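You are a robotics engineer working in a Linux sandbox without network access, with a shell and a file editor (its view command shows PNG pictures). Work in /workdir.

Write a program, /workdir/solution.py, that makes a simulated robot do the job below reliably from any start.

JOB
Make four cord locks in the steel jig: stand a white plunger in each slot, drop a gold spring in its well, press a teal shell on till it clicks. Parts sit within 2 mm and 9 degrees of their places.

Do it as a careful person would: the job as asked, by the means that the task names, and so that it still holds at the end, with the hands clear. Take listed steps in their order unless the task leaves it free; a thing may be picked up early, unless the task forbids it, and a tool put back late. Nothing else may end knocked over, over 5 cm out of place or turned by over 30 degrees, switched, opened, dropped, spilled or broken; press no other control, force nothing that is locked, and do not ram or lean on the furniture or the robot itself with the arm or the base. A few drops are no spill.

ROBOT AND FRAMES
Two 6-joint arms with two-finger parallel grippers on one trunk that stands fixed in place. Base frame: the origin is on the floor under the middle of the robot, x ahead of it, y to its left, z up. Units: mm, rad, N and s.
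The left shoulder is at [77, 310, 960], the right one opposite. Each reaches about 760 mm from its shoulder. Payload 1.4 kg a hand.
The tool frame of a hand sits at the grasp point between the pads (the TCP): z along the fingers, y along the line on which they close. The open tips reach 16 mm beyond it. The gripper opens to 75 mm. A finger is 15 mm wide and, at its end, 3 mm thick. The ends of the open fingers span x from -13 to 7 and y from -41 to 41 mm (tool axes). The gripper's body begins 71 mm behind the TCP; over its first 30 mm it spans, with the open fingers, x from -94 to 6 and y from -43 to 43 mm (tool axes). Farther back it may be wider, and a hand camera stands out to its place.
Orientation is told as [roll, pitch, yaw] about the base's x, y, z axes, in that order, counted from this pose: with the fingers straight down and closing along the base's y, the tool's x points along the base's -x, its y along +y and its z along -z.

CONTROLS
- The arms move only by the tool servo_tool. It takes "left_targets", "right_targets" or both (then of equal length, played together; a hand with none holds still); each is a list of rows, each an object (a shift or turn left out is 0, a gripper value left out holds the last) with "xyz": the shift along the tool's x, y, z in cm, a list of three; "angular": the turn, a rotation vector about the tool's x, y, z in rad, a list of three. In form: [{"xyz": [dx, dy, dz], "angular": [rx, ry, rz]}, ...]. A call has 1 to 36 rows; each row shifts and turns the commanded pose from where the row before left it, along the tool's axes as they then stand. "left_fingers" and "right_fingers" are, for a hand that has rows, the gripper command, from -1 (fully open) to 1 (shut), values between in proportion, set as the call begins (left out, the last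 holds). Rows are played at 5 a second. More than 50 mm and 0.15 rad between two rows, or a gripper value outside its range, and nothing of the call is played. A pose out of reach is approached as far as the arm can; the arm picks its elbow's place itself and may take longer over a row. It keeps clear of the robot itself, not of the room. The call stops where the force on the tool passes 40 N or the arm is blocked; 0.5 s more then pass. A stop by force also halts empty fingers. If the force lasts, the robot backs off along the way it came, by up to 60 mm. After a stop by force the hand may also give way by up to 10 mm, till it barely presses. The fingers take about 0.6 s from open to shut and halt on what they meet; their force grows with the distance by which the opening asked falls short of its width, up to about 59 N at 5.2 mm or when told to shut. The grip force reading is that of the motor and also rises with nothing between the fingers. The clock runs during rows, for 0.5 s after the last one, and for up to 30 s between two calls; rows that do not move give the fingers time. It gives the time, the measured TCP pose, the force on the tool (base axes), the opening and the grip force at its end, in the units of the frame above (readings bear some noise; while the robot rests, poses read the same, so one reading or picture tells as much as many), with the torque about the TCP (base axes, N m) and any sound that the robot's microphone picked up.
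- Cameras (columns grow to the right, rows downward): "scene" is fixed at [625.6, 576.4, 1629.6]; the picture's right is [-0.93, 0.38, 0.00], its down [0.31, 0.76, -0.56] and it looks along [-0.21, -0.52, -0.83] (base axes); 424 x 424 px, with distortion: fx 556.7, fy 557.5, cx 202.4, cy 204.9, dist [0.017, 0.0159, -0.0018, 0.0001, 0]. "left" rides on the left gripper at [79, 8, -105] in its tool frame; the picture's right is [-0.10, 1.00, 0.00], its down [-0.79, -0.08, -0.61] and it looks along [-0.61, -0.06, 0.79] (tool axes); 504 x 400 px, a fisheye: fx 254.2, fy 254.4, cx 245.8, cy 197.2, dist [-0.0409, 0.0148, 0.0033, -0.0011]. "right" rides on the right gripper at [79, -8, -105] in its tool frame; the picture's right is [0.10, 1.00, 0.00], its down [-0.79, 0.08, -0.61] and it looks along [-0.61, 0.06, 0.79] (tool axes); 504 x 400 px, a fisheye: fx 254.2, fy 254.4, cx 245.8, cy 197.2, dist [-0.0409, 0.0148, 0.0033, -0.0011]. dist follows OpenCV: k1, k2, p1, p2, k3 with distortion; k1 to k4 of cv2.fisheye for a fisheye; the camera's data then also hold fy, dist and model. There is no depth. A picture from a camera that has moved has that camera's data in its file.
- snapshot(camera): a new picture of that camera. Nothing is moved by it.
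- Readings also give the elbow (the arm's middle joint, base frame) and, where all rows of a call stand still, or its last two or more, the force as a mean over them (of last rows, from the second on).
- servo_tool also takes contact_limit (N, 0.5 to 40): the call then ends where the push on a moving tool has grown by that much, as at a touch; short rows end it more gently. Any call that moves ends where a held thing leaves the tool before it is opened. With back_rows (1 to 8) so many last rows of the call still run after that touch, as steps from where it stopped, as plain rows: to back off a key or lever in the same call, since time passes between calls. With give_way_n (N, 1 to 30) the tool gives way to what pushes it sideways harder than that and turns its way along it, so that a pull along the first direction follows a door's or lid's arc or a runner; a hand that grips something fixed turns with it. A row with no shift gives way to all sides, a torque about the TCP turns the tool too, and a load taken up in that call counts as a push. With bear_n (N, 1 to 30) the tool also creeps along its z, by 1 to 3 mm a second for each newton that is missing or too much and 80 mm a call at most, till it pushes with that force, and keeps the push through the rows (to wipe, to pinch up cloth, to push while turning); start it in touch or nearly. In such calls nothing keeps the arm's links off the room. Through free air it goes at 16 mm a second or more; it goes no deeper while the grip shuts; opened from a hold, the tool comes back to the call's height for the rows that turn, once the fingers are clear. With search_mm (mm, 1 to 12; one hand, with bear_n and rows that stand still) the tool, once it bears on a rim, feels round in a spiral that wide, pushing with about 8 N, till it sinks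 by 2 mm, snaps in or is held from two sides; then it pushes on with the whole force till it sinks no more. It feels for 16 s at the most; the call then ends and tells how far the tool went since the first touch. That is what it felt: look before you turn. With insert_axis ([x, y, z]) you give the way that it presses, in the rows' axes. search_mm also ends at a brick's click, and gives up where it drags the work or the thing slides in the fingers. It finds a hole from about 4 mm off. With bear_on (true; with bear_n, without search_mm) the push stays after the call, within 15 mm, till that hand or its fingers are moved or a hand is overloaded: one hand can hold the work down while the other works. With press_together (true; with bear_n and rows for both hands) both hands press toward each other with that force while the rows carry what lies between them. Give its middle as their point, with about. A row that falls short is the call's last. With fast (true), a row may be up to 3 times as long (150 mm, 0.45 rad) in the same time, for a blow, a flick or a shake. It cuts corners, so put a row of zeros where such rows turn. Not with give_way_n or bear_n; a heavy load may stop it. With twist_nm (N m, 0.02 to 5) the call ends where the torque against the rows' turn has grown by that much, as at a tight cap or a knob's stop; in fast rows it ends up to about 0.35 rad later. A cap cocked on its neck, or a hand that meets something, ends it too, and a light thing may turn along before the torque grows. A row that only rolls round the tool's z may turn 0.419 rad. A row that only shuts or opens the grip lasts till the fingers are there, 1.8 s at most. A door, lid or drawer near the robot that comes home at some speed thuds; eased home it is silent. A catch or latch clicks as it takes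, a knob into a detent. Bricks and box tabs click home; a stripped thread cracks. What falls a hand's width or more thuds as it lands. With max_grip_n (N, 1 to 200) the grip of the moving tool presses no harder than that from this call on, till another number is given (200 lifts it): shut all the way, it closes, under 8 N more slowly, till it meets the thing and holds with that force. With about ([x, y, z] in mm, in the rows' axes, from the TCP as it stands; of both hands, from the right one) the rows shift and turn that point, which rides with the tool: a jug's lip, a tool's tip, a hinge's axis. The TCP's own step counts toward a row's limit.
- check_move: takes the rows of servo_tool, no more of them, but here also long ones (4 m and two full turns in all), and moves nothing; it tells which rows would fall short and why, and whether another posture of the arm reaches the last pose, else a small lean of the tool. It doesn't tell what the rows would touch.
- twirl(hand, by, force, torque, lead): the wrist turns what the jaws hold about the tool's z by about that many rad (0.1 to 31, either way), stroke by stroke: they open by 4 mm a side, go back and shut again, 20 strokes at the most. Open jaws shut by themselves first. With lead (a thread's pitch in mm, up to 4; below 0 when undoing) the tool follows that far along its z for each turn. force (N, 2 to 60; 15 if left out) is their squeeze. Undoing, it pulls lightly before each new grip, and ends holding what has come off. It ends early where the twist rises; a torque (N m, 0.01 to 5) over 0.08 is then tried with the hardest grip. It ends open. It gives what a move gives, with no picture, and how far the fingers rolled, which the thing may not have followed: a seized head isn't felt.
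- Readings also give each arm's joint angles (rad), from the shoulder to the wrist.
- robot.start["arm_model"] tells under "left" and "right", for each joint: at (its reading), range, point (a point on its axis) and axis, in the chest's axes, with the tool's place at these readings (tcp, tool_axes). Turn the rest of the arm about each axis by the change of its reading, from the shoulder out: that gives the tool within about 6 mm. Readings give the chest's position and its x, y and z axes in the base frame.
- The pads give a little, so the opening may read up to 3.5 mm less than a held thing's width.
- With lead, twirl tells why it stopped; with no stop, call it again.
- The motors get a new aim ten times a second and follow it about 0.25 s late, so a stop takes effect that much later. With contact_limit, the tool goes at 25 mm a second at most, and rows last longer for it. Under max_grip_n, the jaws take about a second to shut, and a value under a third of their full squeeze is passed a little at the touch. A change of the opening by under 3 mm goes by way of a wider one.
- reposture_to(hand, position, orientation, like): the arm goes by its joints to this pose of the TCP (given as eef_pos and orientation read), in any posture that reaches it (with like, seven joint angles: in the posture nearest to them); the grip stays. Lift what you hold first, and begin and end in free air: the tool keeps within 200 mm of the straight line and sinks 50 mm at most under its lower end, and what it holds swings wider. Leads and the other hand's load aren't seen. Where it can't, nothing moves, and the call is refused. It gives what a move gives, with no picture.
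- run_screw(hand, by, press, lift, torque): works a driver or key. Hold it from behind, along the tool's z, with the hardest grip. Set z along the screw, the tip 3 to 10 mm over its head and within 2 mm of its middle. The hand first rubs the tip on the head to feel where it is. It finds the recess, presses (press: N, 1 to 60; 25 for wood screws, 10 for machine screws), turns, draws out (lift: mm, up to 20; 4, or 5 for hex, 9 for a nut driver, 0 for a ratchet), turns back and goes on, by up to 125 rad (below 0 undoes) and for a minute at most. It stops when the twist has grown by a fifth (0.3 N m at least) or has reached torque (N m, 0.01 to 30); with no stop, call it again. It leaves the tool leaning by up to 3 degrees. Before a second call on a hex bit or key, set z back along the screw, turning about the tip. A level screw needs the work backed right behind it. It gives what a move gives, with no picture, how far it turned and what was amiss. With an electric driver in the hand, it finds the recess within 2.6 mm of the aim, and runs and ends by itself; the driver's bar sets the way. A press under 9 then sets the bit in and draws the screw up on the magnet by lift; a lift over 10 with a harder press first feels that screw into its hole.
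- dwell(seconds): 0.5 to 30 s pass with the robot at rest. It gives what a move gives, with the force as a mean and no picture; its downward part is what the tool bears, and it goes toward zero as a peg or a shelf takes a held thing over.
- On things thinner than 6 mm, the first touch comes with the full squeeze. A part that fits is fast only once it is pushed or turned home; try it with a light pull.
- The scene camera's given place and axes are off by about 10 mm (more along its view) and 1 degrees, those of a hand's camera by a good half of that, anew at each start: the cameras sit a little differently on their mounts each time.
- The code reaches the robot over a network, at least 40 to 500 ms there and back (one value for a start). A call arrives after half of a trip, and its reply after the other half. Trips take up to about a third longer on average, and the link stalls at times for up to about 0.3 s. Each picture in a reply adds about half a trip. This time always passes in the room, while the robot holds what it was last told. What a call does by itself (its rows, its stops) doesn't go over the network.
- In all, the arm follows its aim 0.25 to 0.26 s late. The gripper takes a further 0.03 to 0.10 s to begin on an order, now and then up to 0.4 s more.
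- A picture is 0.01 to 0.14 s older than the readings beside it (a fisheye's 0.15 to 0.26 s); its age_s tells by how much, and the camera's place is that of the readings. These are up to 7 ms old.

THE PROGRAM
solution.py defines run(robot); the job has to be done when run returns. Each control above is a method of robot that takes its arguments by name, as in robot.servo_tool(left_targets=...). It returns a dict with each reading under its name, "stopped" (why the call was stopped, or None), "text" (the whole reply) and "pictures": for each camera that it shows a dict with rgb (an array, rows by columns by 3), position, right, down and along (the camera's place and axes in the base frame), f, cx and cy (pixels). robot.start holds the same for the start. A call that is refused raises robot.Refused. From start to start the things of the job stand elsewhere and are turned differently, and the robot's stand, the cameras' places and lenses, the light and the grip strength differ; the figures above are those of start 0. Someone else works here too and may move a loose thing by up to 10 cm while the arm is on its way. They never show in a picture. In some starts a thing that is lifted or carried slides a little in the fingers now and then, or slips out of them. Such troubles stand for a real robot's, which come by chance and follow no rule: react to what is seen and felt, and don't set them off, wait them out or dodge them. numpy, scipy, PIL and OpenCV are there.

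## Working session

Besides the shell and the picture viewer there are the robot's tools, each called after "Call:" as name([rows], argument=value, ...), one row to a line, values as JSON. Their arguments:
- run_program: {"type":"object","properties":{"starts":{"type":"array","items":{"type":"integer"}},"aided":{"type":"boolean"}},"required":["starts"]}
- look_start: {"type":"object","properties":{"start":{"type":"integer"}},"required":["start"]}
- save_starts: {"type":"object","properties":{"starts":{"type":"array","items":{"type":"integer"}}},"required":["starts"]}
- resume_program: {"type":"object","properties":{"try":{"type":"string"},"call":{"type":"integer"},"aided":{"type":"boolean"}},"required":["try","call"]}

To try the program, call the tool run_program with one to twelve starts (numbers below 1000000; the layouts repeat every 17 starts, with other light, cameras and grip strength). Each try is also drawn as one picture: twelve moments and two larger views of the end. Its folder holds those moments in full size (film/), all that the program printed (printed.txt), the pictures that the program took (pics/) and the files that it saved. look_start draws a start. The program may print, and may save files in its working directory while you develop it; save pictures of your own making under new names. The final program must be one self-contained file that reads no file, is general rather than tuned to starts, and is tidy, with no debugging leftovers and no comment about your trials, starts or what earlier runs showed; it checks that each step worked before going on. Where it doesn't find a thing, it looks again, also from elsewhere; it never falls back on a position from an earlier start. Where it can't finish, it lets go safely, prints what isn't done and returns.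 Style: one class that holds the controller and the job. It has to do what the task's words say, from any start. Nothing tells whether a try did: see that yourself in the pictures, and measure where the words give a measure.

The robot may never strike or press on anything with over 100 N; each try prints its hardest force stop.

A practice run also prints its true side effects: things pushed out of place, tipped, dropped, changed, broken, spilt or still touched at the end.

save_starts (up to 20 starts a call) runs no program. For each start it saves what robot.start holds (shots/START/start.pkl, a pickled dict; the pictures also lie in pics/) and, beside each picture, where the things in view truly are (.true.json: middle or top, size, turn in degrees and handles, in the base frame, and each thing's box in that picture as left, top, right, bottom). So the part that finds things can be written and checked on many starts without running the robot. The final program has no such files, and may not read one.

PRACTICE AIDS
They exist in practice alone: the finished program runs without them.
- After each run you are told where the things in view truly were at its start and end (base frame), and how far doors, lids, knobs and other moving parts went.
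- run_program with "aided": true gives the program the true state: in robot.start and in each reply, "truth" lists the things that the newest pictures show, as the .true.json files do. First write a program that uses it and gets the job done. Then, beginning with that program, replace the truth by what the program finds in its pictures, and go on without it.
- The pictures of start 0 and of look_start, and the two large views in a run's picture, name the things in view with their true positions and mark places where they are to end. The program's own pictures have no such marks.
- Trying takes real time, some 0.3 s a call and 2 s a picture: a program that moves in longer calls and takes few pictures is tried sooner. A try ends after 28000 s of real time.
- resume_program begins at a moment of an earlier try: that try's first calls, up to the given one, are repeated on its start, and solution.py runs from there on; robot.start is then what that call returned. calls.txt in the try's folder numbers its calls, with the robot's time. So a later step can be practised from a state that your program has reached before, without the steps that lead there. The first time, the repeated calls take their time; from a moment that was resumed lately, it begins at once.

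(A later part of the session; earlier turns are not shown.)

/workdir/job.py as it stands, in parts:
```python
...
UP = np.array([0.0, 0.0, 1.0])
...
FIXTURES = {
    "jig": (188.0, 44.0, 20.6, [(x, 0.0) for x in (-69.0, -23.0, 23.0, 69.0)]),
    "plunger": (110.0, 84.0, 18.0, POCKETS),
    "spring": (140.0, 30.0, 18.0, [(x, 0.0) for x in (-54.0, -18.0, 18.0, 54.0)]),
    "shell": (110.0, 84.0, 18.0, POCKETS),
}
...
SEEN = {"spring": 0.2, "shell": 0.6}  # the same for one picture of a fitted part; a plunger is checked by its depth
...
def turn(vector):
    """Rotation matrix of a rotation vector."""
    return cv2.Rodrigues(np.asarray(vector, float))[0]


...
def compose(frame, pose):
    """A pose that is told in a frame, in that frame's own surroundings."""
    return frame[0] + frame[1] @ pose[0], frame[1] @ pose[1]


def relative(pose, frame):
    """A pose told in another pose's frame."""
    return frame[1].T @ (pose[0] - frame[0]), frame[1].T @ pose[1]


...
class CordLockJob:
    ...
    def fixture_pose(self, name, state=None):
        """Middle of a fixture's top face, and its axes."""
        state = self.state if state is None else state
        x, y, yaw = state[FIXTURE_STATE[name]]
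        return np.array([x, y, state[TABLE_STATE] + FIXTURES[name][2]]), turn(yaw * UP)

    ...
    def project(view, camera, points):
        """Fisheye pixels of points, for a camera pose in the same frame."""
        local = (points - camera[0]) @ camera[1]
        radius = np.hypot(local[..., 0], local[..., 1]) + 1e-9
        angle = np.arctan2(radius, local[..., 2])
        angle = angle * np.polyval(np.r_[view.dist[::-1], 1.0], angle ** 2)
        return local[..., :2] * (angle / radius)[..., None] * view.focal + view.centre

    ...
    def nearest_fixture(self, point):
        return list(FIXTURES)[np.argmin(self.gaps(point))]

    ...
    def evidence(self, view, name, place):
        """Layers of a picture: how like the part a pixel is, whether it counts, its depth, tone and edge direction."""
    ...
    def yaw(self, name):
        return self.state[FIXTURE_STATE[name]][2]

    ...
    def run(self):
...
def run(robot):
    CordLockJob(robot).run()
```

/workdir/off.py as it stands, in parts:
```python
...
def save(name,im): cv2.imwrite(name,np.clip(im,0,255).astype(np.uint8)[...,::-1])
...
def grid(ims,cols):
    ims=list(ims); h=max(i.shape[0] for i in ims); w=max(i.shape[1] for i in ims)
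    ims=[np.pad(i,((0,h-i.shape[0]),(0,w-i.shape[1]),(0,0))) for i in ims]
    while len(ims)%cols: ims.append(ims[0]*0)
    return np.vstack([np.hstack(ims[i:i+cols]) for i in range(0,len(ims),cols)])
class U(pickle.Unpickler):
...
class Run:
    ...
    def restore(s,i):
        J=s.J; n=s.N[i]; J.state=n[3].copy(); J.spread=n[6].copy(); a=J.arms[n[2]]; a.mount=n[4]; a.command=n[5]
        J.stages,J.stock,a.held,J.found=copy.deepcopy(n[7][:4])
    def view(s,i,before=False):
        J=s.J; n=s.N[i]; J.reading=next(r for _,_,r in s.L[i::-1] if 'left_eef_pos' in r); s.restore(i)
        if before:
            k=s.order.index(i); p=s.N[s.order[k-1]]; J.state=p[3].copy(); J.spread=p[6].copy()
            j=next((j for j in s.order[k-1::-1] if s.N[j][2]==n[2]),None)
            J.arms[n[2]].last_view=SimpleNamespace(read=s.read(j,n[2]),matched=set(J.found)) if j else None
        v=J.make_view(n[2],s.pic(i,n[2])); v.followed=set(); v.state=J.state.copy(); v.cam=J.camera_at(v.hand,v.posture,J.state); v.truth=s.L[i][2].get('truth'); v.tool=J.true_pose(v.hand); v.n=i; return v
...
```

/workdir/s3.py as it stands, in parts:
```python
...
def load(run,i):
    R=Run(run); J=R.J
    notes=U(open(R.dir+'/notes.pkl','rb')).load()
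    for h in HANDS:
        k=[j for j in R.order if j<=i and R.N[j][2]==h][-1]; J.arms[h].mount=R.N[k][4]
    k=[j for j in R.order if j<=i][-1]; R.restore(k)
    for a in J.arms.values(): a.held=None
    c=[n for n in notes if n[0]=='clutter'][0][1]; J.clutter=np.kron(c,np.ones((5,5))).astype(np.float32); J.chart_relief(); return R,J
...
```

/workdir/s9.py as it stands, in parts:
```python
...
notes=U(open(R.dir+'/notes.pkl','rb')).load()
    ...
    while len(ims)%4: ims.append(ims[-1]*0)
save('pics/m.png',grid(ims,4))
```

```bash
cd /workdir; cat > lg.sh <<'E'
grep '^!!!\|^PLAN\|^SEEN' runs/$1/dev.txt | grep -v 'FOLLOW\|SETTLE' | sed 's/np.float64//; s/array//; s/ up=[^ ]*//; s/ low=False//; s/end=False //; s/  */ /g; s/^!!! //; s/ [0-9.]*s$//; s/\(\.[0-9][0-9]\)[0-9]*/\1/g; s/\.0\b//g' | cut -c1-160 | awk '!/^SEEN/ || $4<0.45'
E
for s in 99 89 95; do echo "=== $s"; sh lg.sh 022_start$s | awk '/DROP|SHIFT|Setback|Not done/{p=1} p' | awk '{k=$1 $2 $3 $4; c[k]++} c[k]<=7 || /Setback|DROP/' ; done
```

```text
=== 99
DROP holder plunger [543.72 59.74 765.41] 173
Setback: dropped.
INSPECT plunger [544. 60. 765.] 100 [180, 184] score 1.58 [538.2 69. 766.8] ang [111. -14. 16.] tilt 21 TRUE [([537, 68, 763], -74, 8)]
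ADOPTED [0, 1, 0, 1] {'plunger': [2, 3], 'spring': [0, 1, 2, 3], 'shell': [0, 1, 2, 3]}
PLAN plunger 3 right end=True tilt=0.61 op=37 cost=0.92 slot 0 1.57
PLAN plunger 2 right tilt=0.68 op=17 cost=0.66 slot 2 0
PLAN spring 3 right tilt=0.76 op=15 cost=0.70 slot 3 0
PLAN spring 2 right tilt=0.61 op=15 cost=0.39 slot 2 0
DROP table spring [ 555.16 -144.79 811.54] 366
Setback: dropped.
INSPECT spring [ 555. -145. 812.] 100 [370, 374] score 1.00 [ 552.3 -136.6 769.4] ang [ 7. -1. -1.] tilt 2 TRUE [([553, -137, 769], 114, 0)]
Setback: no way is found to bring a spring to the jig.
INSPECT spring [ 556. -146. 769.] 100 [378, 382] score 1.01 [ 552.1 -136.4 769.5] ang [141. -0. 5.] tilt 5 TRUE [([553, -137, 769], 114, 0)]
PLAN spring None right tilt=0 op=8 cost=1.58 slot None (([ 515.32, -218.61, 766.72]), (0.26))
Setback: the fingers closed to 0 mm on a spring.
INSPECT spring [ 556. -145. 769.] 100 [403, 407] score 0.73 [ 543.7 -134.7 762.3] ang [-10. -2. -76.] tilt 76 TRUE [([543, -136, 763], 82, 90)]
PLAN spring None right tilt=0 op=27 low=True cost=1.95 slot None (([ 495.75, -331.08, 757.29]), (0.16))
Setback: the spring is not where it was.
INSPECT spring [ 547. -143. 763.] 100 [413, 417] score 0.89 [ 543. -134.8 762.3] ang [176. -1. 77.] tilt 77 TRUE [([543, -136, 763], 82, 90)]
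Setback: no way is found to bring a spring to the jig.
INSPECT spring [ 547. -143. 763.] 100 [421, 425] score 0.66 [ 543.1 -134.7 762.2] ang [ -2. -0. -75.] tilt 75 TRUE [([543, -136, 763], 82, 90)]
Setback: no way is found to bring a spring to the jig.
INSPECT spring [ 547. -143. 764.] 100 [429, 433] score 0.74 [ 542.9 -134.8 762.7] ang [176. 1. 78.] tilt 78 TRUE [([543, -136, 763], 82, 90)]
Setback: no way is found to bring a spring to the jig.
PLAN spring 1 right tilt=0.35 op=15 cost=0.31 slot 0 0
PLAN spring 0 right tilt=0.44 op=15 cost=0.15 slot 1 0
PLAN shell 2 right end=True tilt=0.35 op=46 cost=0.53 slot None (([528.39, -83.13, 768.35]), (1.1))
INSPECT shell [532. -82. 741.] 100 [549, 553] score 1.30 [527.9 -71.3 751.5] ang [ -23. 15. -170.] tilt 162 TRUE [([527, -72, 752], -26, 0)]
Setback: no way is found to bring a shell to the jig.
INSPECT shell [532. -79. 752.] 100 [557, 561] score 1.34 [527.2 -71. 751.2] ang [ -22. 16. -173.] tilt 162 TRUE [([527, -72, 752], -26, 0)]
Setback: no way is found to bring a shell to the jig.
INSPECT shell [532. -78. 752.] 100 [565, 569] score 1.25 [526.4 -71.5 752.5] ang [ -23. 16. -178.] tilt 164 TRUE [([527, -72, 752], -26, 0)]
PLAN shell None right end=True tilt=0.61 op=46 cost=1.29 slot None (([ 488.67, -319.35, 765.39]), (1.69))
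INSPECT shell [ 489. -317. 757.] 100 [608, 612, 616, 620] score 1.82 [ 487.7 -322.2 746.6] ang [ 23. 87. 162.] tilt 92 TRUE [([487, -322, 746], 3, 90)]
PLAN shell None right end=True tilt=-0.58 op=46 low=True cost=11.54 slot None (([548.43, -81.21, 759.34]), (1.43))
INSPECT shell [551. -64. 741.] 100 [663, 667] score 1.48 [548.4 -56.7 746.7] ang [ -9. 5. -173.] tilt 172 TRUE [([547, -58, 752], -8, 0)]
Setback: no way is found to bring a shell to the jig.
INSPECT shell [553. -65. 747.] 100 [671, 675] score 1.44 [549.1 -57. 748.4] ang [171. -5. 165.] tilt 164 TRUE [([547, -58, 752], -8, 0)]
PLAN shell None left tilt=0.84 op=22 cost=0.91 slot None (([426.32, 116.62, 769.36]), (-1.84))
PLAN shell 0 right tilt=0.44 op=22 cost=0.58 slot None (([476.24, -12.7 , 771.15]), (0.62))
INSPECT shell [480. -9. 739.] 100 [748, 752] score 1.25 [414.6 108.5 753.2] ang [ 75. -7. 180.] tilt 173 TRUE [([414, 109, 752], 75, 180)]
INSPECT shell [421. 103. 754.] 20 [757, 761, 765, 769] score 1.33 [415.9 111. 751.8] ang [ 74. -6. 175.] tilt 172 TRUE [([414, 109, 752], 75, 180)]
PLAN shell None left tilt=-0.15 op=22 cost=0.74 slot None (([464.65, 145.88, 768.84]), (1.21))
INSPECT shell [465. 151. 763.] 100 [807, 811, 815, 819] score 1.35 [468. 182.8 752.2] ang [-114. 2. -178.] tilt 177 TRUE [([467, 182, 752], 69, 180)]
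PLAN shell None left tilt=0.68 op=22 cost=0.76 slot None (([435.59, 122.46, 770.26]), (1.15))
INSPECT shell [436. 119. 765.] 100 [855, 859, 863, 867] score 1.42 [418.9 99.9 752. ] ang [ 64. -3. -179.] tilt 177 TRUE [([418, 99, 752], 66, 180)]
PLAN shell None left tilt=0.84 op=22 cost=1.39 slot None (([432.24, 133.69, 769.14]), (1.41))
INSPECT shell [431. 130. 762.] 100 [906, 910, 914, 918] score 1.28 [420.7 105.4 751.7] ang [ 77. -7. -170.] tilt 168 TRUE [([419, 104, 752], -99, 180)]
PLAN shell None left tilt=-0.58 op=22 cost=2.08 slot None (([433.31, 125.73, 762.13]), (-1.78))
INSPECT shell [431. 121. 759.] 100 [955, 959, 963, 967] score 1.13 [423.5 118.6 757.9] ang [-109. 3. 92.] tilt 92 TRUE [([422, 117, 757], 78, 90)]
PLAN shell None left tilt=-0.58 op=15 cost=1.97 slot None (([438.19, 81.25, 759.45]), (-1.49))
INSPECT shell [438. 59. 741.] 100 [1005, 1009, 1013, 1017] score 1.41 [474.5 -1.1 753.8] ang [-148. 6. -3.] tilt 6 TRUE [([475, -2, 752], -145, 0)]
INSPECT shell [480. -7. 754.] 20 [1021, 1025] score 1.57 [475. -1.5 753.3] ang [-148. 1. -8.] tilt 8 TRUE [([475, -2, 752], -145, 0)]
PLAN shell None right tilt=0.76 op=22 cost=1.15 slot 3 0
PLAN shell 3 right tilt=0.44 op=22 cost=0.17 slot 1 0
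DROP table shell [ 613.4 -188.33 815.9 ] 1098
Setback: dropped.
INSPECT shell [ 613. -188. 816.] 100 [1102, 1106] score 1.24 [ 602.2 -194.2 752.4] ang [ 67. -7. -174.] tilt 171 TRUE [([600, -195, 752], -109, 180)]
Setback: no way is found to bring a shell to the jig.
INSPECT shell [ 604. -201. 753.] 100 [1110, 1114] score 1.23 [ 550.7 -130.5 762.9] ang [-161. 6. -118.] tilt 118 TRUE []
INSPECT shell [ 554. -137. 763.] 20 [1118, 1122] score 0.67 [ 549. -130.4 764.2] ang [-164. -5. -131.] tilt 131 TRUE []
INSPECT shell [ 754. -201. 753.] 100 [] score 0.00 None
INSPECT shell [679. -71. 753.] 100 [1126, 1130] score 0.00 None
INSPECT shell [529. -71. 753.] 100 [1134, 1138] score 0.49 [ 550.5 -132. 766.7] ang [-174. -4. -94.] tilt 94 TRUE []
INSPECT shell [ 454. -201. 753.] 100 [1142, 1146, 1150, 1154] score 0.00 None
INSPECT shell [ 529. -331. 753.] 100 [1159, 1163, 1167, 1171] score 1.46 [ 589.9 -306.5 752.7] ang [-130. 86. -119.] tilt 92 TRUE []
INSPECT shell [ 591. -314. 753.] 20 [1175, 1179] score 0.94 [ 590.2 -309.9 751. ] ang [-116. 8. 176.] tilt 171 TRUE []
Setback: no way is found to bring a shell to the jig.
INSPECT shell [ 591. -317. 751.] 100 [1183, 1187] score 1.19 [ 600.4 -195.4 754.1] ang [ 64. -6. -179.] tilt 174 TRUE [([600, -195, 752], -109, 180)]
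INSPECT shell [ 602. -202. 755.] 20 [1191, 1195] score 1.23 [ 601.4 -195. 753.1] ang [ 66. -8. -165.] tilt 163 TRUE [([600, -195, 752], -109, 180)]
Setback: no way is found to bring a shell to the jig.
INSPECT shell [ 603. -202. 754.] 100 [1199, 1203] score 1.22 [ 601.4 -194.4 753.3] ang [ 65. -7. -172.] tilt 169 TRUE [([600, -195, 752], -109, 180)]
Setback: no way is found to bring a shell to the jig.
PLAN shell 1 right tilt=0.35 op=22 cost=0.26 slot 0 0
Not done: slot 2 lacks its shell.
Not done: slot 3 lacks its spring, shell.
=== 89
DROP table plunger [296.21 282.24 805.11] 41
Setback: dropped.
INSPECT plunger [296. 282. 805.] 100 [45, 49, 53, 57] score 1.85 [297.8 287.4 750.2] ang [-88. 0. -2.] tilt 2 TRUE [([298, 286, 749], 93, 0)]
PLAN plunger None left tilt=0.17 op=17 cost=0.13 slot 1 3.14
PLAN plunger 3 left tilt=0.17 op=17 cost=0.03 slot 3 0
SHIFT plunger 100 6 94
ARRIVED 102
PLAN plunger 1 left tilt=0.17 op=17 cost=0.03 slot 2 3.14
PLAN plunger 2 left tilt=0.17 op=17 cost=0.03 slot 0 3.14
PLAN spring 1 left tilt=0.17 op=15 cost=0.00 slot 3 5.49
PLAN spring 0 left tilt=0.17 op=15 cost=0.00 slot 2 3.92
PLAN spring 2 left tilt=0.17 op=15 cost=0.01 slot 1 3.92
PLAN spring 3 left tilt=0.17 op=15 cost=0.01 slot 0 3.92
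SHIFT spring 70 4.6 330
ARRIVED 338
DROP table spring [264.42 204.88 807.92] 357
Setback: dropped.
INSPECT spring [264. 205. 808.] 100 [361, 365, 369, 373] score 1.00 [266.1 207.5 769.2] ang [ 76. -1. 177.] tilt 177 TRUE [([266, 207, 769], 48, 0), ([250, 232,
PLAN spring None left tilt=0.17 op=15 cost=0.03 slot 0 3.92
PLAN shell 3 right tilt=0.35 op=22 cost=0.09 slot 0 0
PLAN shell 2 left tilt=0.26 op=22 cost=0.03 slot 1 3.14
PLAN shell 1 left tilt=0.17 op=22 cost=0.01 slot 3 0
SHIFT shell 100 4 541
ARRIVED 549
PLAN shell 0 left tilt=0.17 op=22 cost=0.01 slot 2 3.14
DROP table shell [320.88 91.78 795.98] 612
Setback: dropped.
INSPECT shell [321. 92. 796.] 100 [617, 621, 625, 629] score 1.27 [324.3 95.4 769.5] ang [-85. 7. 172.] tilt 170 TRUE [([324, 96, 770], -86, 0)]
PLAN shell None left tilt=-0.58 op=22 cost=1.24 slot None (([273.89, 125.31, 770.55]), (-1.82))
INSPECT shell [272. 120. 759.] 100 [671, 675, 679, 683] score 1.28 [277.1 138.8 752.7] ang [ -99. -2. -176.] tilt 176 TRUE [([278, 138, 752], 79, 180)]
PLAN shell None left tilt=-0.35 op=22 cost=0.62 slot None (([399.73, 175.55, 770.16]), (-1.55))
INSPECT shell [400. 172. 762.] 100 [722, 726, 730, 734] score 1.30 [402.8 149.7 752.4] ang [-92. 4. 176.] tilt 174 TRUE [([403, 149, 752], 92, 180)]
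PLAN shell None left tilt=-0.58 op=22 cost=1.20 slot None (([275.39, 44.85, 771.46]), (-1.92))
INSPECT shell [274. 42. 759.] 100 [774, 778, 782, 786] score 1.15 [267. 13.5 754.6] ang [-109. 1. 172.] tilt 171 TRUE [([266, 14, 752], 71, 180)]
PLAN shell None left tilt=-0.35 op=22 cost=0.80 slot None (([400.07, 155.56, 771.49]), (-1.58))
INSPECT shell [400. 152. 760.] 100 [826, 830, 834, 838] score 1.29 [404.2 126.9 750.1] ang [ 91. -6. 179.] tilt 174 TRUE [([402, 127, 752], 91, 180)]
PLAN shell None right tilt=0.68 op=22 cost=0.75 slot None (([318.17, -70.94, 770.61]), (-0.93))
INSPECT shell [316. -69. 769.] 100 [876, 880, 884, 888] score 1.39 [300.4 -41.2 751.8] ang [ 127. -4. -177.] tilt 175 TRUE [([300, -43, 752], -51, 180)]
PLAN shell None left tilt=0.84 op=22 cost=1.01 slot None (([360.37, 330.77, 772.32]), (-0.73))
INSPECT shell [360. 334. 761.] 100 [929, 933, 937, 941] score 1.18 [331.8 359.5 753.3] ang [ 140. -11. -179.] tilt 169 TRUE [([335, 359, 752], -40, 180)]
PLAN shell None left tilt=-0.35 op=22 cost=0.70 slot None (([318.11, 23.28, 768.81]), (-2.12))
INSPECT shell [316. 20. 764.] 100 [977, 981, 985, 989] score 1.13 [306.1 2.6 753.9] ang [ 58. 3. 179.] tilt 177 TRUE [([304, 1, 752], -121, 180)]
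PLAN shell None left tilt=0.76 op=22 cost=0.82 slot None (([310.64, 336.23, 775.42]), (-1.52))
INSPECT shell [311. 340. 764.] 100 [1027, 1031, 1035, 1039] score 1.21 [309.8 377.2 754.3] ang [-88. 1. 176.] tilt 176 TRUE [([308, 376, 752], -86, 180)]
INSPECT shell [459. -31. 765.] 100 [1077, 1081, 1085, 1089] score 1.32 [407.7 -22. 746.2] ang [ 98. -5. -179.] tilt 175 TRUE []
INSPECT shell [402. -27. 748.] 20 [1093, 1097, 1101, 1105] score 1.35 [410.5 -18.6 752.3] ang [-92. 88. 59.] tilt 89 TRUE []
Setback: the shell is not where it was.
INSPECT shell [405. -24. 754.] 100 [1119, 1123, 1127, 1131] score 1.23 [407. -24.3 746.2] ang [ 99. 4. -180.] tilt 176 TRUE []
Setback: no way is found to bring a shell to the jig.
INSPECT shell [402. -29. 748.] 100 [1135, 1139, 1143, 1147] score 1.26 [477.4 -53.2 753.1] ang [-65. 5. 180.] tilt 175 TRUE [([476, -52, 752], 118, 180)]
INSPECT shell [472. -58. 755.] 20 [1151, 1155, 1159, 1163] score 1.22 [475.8 -51.7 753.1] ang [ -61. 4. -174.] tilt 173 TRUE [([476, -52, 752], 118, 180)]
MOVED lid [512, 99, 799] 99 [522, 106, 799] 93
MOVED lidded box for finished locks [512, 99, 770] 99 [522, 106, 770] 93
Not done: slot 3 lacks its shell.
=== 95
SHIFT plunger 40 6.2 98
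ARRIVED 102
PLAN plunger 1 right tilt=0.26 op=17 cost=0.02 slot 0 3.14
DROP jig plunger [351.69 72.77 791.38] 161
Setback: dropped.
INSPECT plunger [352. 73. 791.] 100 [166, 170, 174, 178] score 1.18 [367.4 60.9 765.1] ang [-85. 12. -2.] tilt 13 TRUE [([365, 59, 765], -91, 9)]
ADOPTED [1, 1, 1, 1] {'plunger': [], 'spring': [0, 1, 2, 3], 'shell': [0, 1, 2, 3]}
PLAN spring 3 right tilt=0.17 op=15 cost=0.00 slot 3 2.35
PLAN spring 2 right tilt=0.17 op=15 cost=0.00 slot 2 2.35
DROP table spring [327.24 -3.81 823.67] 242
Setback: dropped.
INSPECT spring [327. -4. 824.] 100 [245, 249, 253, 257] score 0.86 [336.2 -15.5 748.8] ang [-90. 0. 1.] tilt 1 TRUE [([336, -15, 748], -130, 0)]
PLAN spring None left tilt=0.17 op=15 cost=0.51 slot None (([372.94, 141.48, 767.28]), (0.47))
Setback: the fingers closed to 0 mm on a spring.
INSPECT spring [324. -4. 749.] 100 [279, 283, 287, 291] score 0.94 [335.8 -15.9 748. ] ang [-15. 1. 178.] tilt 178 TRUE [([336, -15, 748], -130, 0)]
PLAN spring None left tilt=-0.15 op=15 cost=0.67 slot None (([279.71, 97.08, 767.05]), (-1.67))
INSPECT spring [280. 101. 743.] 100 [328, 332, 336, 340] score 1.00 [295.8 95.7 748.9] ang [-31. 0. 3.] tilt 3 TRUE [([297, 96, 748], -52, 0)]
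PLAN spring None left tilt=0.26 op=15 cost=0.04 slot 1 0.78
Setback: a spring does not go in at slot 2.
INSPECT spring [370. 141. 756.] 100 [530, 534, 538, 542] score 0.97 [386.8 127.8 747.2] ang [ 6. -1. -180.] tilt 179 TRUE [([387, 128, 748], -93, 0)]
PLAN spring None right tilt=0.35 op=15 cost=0.13 slot 1 2.35
PLAN spring 1 right tilt=0.17 op=15 cost=0.00 slot 2 2.35
PLAN spring 0 left tilt=0.17 op=15 cost=0.00 slot 0 0.78
Setback: a spring does not go in at slot 1.
INSPECT spring [372. 200. 757.] 100 [805, 809, 813, 817] score 0.99 [391.7 184.5 748. ] ang [148. -1. 178.] tilt 178 TRUE [([392, 186, 748], 101, 0)]
PLAN spring None left tilt=0.17 op=15 cost=0.07 slot 0 0.78
SHIFT jig 40 2.9 836
ARRIVED 840
Setback: a spring does not go in at slot 1.
INSPECT spring [362. 131. 757.] 100 [1007, 1011, 1015, 1019] score 0.97 [376.6 107.2 741.6] ang [-55. 90. 38.] tilt 90 TRUE [([377, 108, 742], 160, 90)]
PLAN spring None left tilt=-0.58 op=15 low=True cost=1.70 slot None (([ 254.58, -226.47, 762.47]), (-1.19))
Setback: the fingers closed to 0 mm on a spring.
INSPECT spring [359. 122. 746.] 100 [1042, 1046, 1050, 1054] score 0.99 [376.7 107. 741.4] ang [-109. -0. -98.] tilt 98 TRUE [([377, 108, 742], 160, 90)]
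PLAN spring None left tilt=-0.58 op=8 low=True cost=1.90 slot None (([291.39, -78.25, 762.66]), (-0.94))
Setback: the fingers closed to 0 mm on a spring.
INSPECT spring [360. 123. 746.] 100 [1077, 1081, 1085, 1089] score 0.82 [376.8 107.6 741.8] ang [ -38. 91. -158.] tilt 89 TRUE [([377, 108, 742], 160, 90)]
PLAN spring None left tilt=-0.58 op=15 low=True cost=1.32 slot None (([317.38, 284.33, 762.31]), (-1.39))
Setback: the fingers closed to 0 mm on a spring.
INSPECT spring [360. 122. 745.] 100 [1113, 1117, 1121, 1125] score 0.91 [376.9 107.5 741.3] ang [ 102. 90. -119.] tilt 90 TRUE [([377, 108, 742], 160, 90)]
Setback: the fingers closed to 0 mm on a spring.
INSPECT spring [360. 121. 745.] 100 [1150, 1154, 1158, 1162] score 0.86 [376.7 107. 741.3] ang [-144. 91. 126.] tilt 89 TRUE [([377, 108, 742], 160, 90)]
Setback: the fingers closed to 0 mm on a spring.
INSPECT spring [361. 123. 745.] 100 [1185, 1189, 1193, 1197] score 0.97 [376.6 107.3 741.9] ang [-107. -1. -89.] tilt 89 TRUE [([377, 108, 742], 160, 90)]
Setback: the fingers closed to 0 mm on a spring.
INSPECT spring [359. 121. 745.] 100 [1223, 1227, 1231, 1235] score 0.86 [376.9 107.6 742. ] ang [-16. 90. 178.] tilt 90 TRUE [([377, 108, 742], 160, 90)]
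Setback: the fingers closed to 0.1 mm on a spring.
INSPECT spring [359. 118. 745.] 100 [1259, 1263, 1267, 1271] score 0.94 [376.7 107.7 742.1] ang [ 73. -0. -98.] tilt 98 TRUE [([377, 108, 742], 160, 90)]
Setback: the fingers closed to 0 mm on a spring.
PLAN shell 2 right tilt=0.35 op=22 cost=0.53 slot 1 3.14
SHIFT shell 20 2.1 1293
ARRIVED 1298
PLAN shell 1 right tilt=0.17 op=22 cost=0.03 slot 3 3.14
PLAN shell 0 right tilt=0.17 op=22 cost=0.03 slot 2 3.14
Not done: slot 1 lacks its spring, shell.
```

```bash
cd /workdir; cat s9.py; cat > insp.py <<'E'
from off import *
NM={'plunger':'white plunger','spring':'gold spring','shell':'teal shell'}
def cases(pattern,kinds=('shell',)):
    for d in sorted(sum([glob.glob(f'runs/{a}*') for a in pattern],[])):
        try: notes=U(open(d+'/notes.pkl','rb')).load()
        except Exception: continue
        I=[n for n in notes if n[0]=='inspect' and n[1] in kinds and n[7] is not None and len(n[5])>=2]
        if not I: continue
        R=Run(d[5:]); J=R.J; cl=[n for n in notes if n[0]=='clutter']; J.clutter=np.kron(cl[0][1],np.ones((5,5))).astype(np.float32)
        fix={}
        for n in I:
            _,name,slots,place,radius,ids,sc,t=n
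            for _,_,r in R.L[:ids[-1]+1]:
                for x in r.get('truth') or []: fix[x['name']]=x
            views=[R.view(i) for i in ids]; R.restore(ids[-1]); fx=J.nearest_fixture(t[:3]); F=fix.get('steel jig' if fx=='jig' else fx+' holder')
            y=np.radians(F['yaw']); y+=np.pi*np.round((J.yaw(fx)-y)/np.pi); W=(np.r_[F['centre'][:2],740+FIXTURES[fx][2]],turn(y*UP))
            T=[x for i in ids for x in R.L[i][2].get('truth') or [] if x['name']==NM[name]]
            if not T: continue
            loc=lambda x: compose(J.fixture_pose(fx),relative((np.array(x['centre'],float),np.eye(3)),W))[0]
            x=min(T,key=lambda x:np.linalg.norm(loc(x)-t[:3]))
            if np.linalg.norm(loc(x)-t[:3])>10: continue
            yield SimpleNamespace(run=d[5:],R=R,J=J,name=name,ids=ids,views=views,t=t,sc=sc,true=x,centre=loc(x),yaw=np.radians(x['yaw'])+J.yaw(fx)-y,place=place,slots=slots,radius=radius)
def zoom(J,s,p,r=22,size=150):
    u=J.project(s.view,s.camera,p[None])[0]; k=r*254/np.linalg.norm(p-s.camera[0])
    M=np.array([[2*k/size,0,u[0]-k],[0,2*k/size,u[1]-k]]); im=cv2.warpAffine(s.view.image,M,(size,size),flags=cv2.WARP_INVERSE_MAP|cv2.INTER_CUBIC)
    return np.ascontiguousarray(255*(np.clip(im,0,255)/255)**0.75),lambda P:(J.project(s.view,s.camera,P)-u+k)*size/(2*k)
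E
cat > s19.py <<'E'
from insp import *
rows=[]
for c in cases(['022_start99','022_start89']):
    if c.ids[0] not in (549,663,617,671,1021,748): continue
    S=[c.J.evidence(v,'shell',c.place) for v in c.views]; row=[]
    for s in S:
        im,pr=zoom(c.J,s,c.t[:3],24,220); cv2.putText(im,f"{c.run[-2:]} {s.view.n} true {c.true['tilt']}",(2,12),0,0.45,(255,255,0)); row.append(im)
    rows+=row+[row[0]*0]*(4-len(row))
save('pics/m.png',grid(rows,4))
E
python3 s19.py
```

```text
from off import *
R=Run(sys.argv[1]); J=R.J
notes=U(open(R.dir+'/notes.pkl','rb')).load()
ims=[]
for n in [n for n in notes if n[0]=='inspect'][int(sys.argv[2]):int(sys.argv[3])]:
    _,name,slots,place,radius,ids,sc,t=n
    views=[R.view(i) for i in ids]; sights=[J.evidence(v,name,place) for v in views]
    f=[J.refine(sights,name,t+flip[None],[1.5,1.5,1.5,0.15,0.15,0.25]) for flip in FLIPS]
    print(ids,round(sc,2),[round(x[0],3) for x in f],'head',trial_pose(t)[1][:,2].round(2), t[:3].round())
    for s in sights:
        u=J.project(s.view,s.camera,t[:3]).astype(int); b=np.array([u[0]-35,u[1]-30,u[0]+35,u[1]+30]).clip(0)
        im,d=crop(s.view,b,4); c,a=trial_pose(t); d([c+a[:,2]*z for z in (14,16,18,20)],cam=s.camera,r=2); ims.append(im)
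    while len(ims)%4: ims.append(ims[-1]*0)
save('pics/m.png',grid(ims,4))
```

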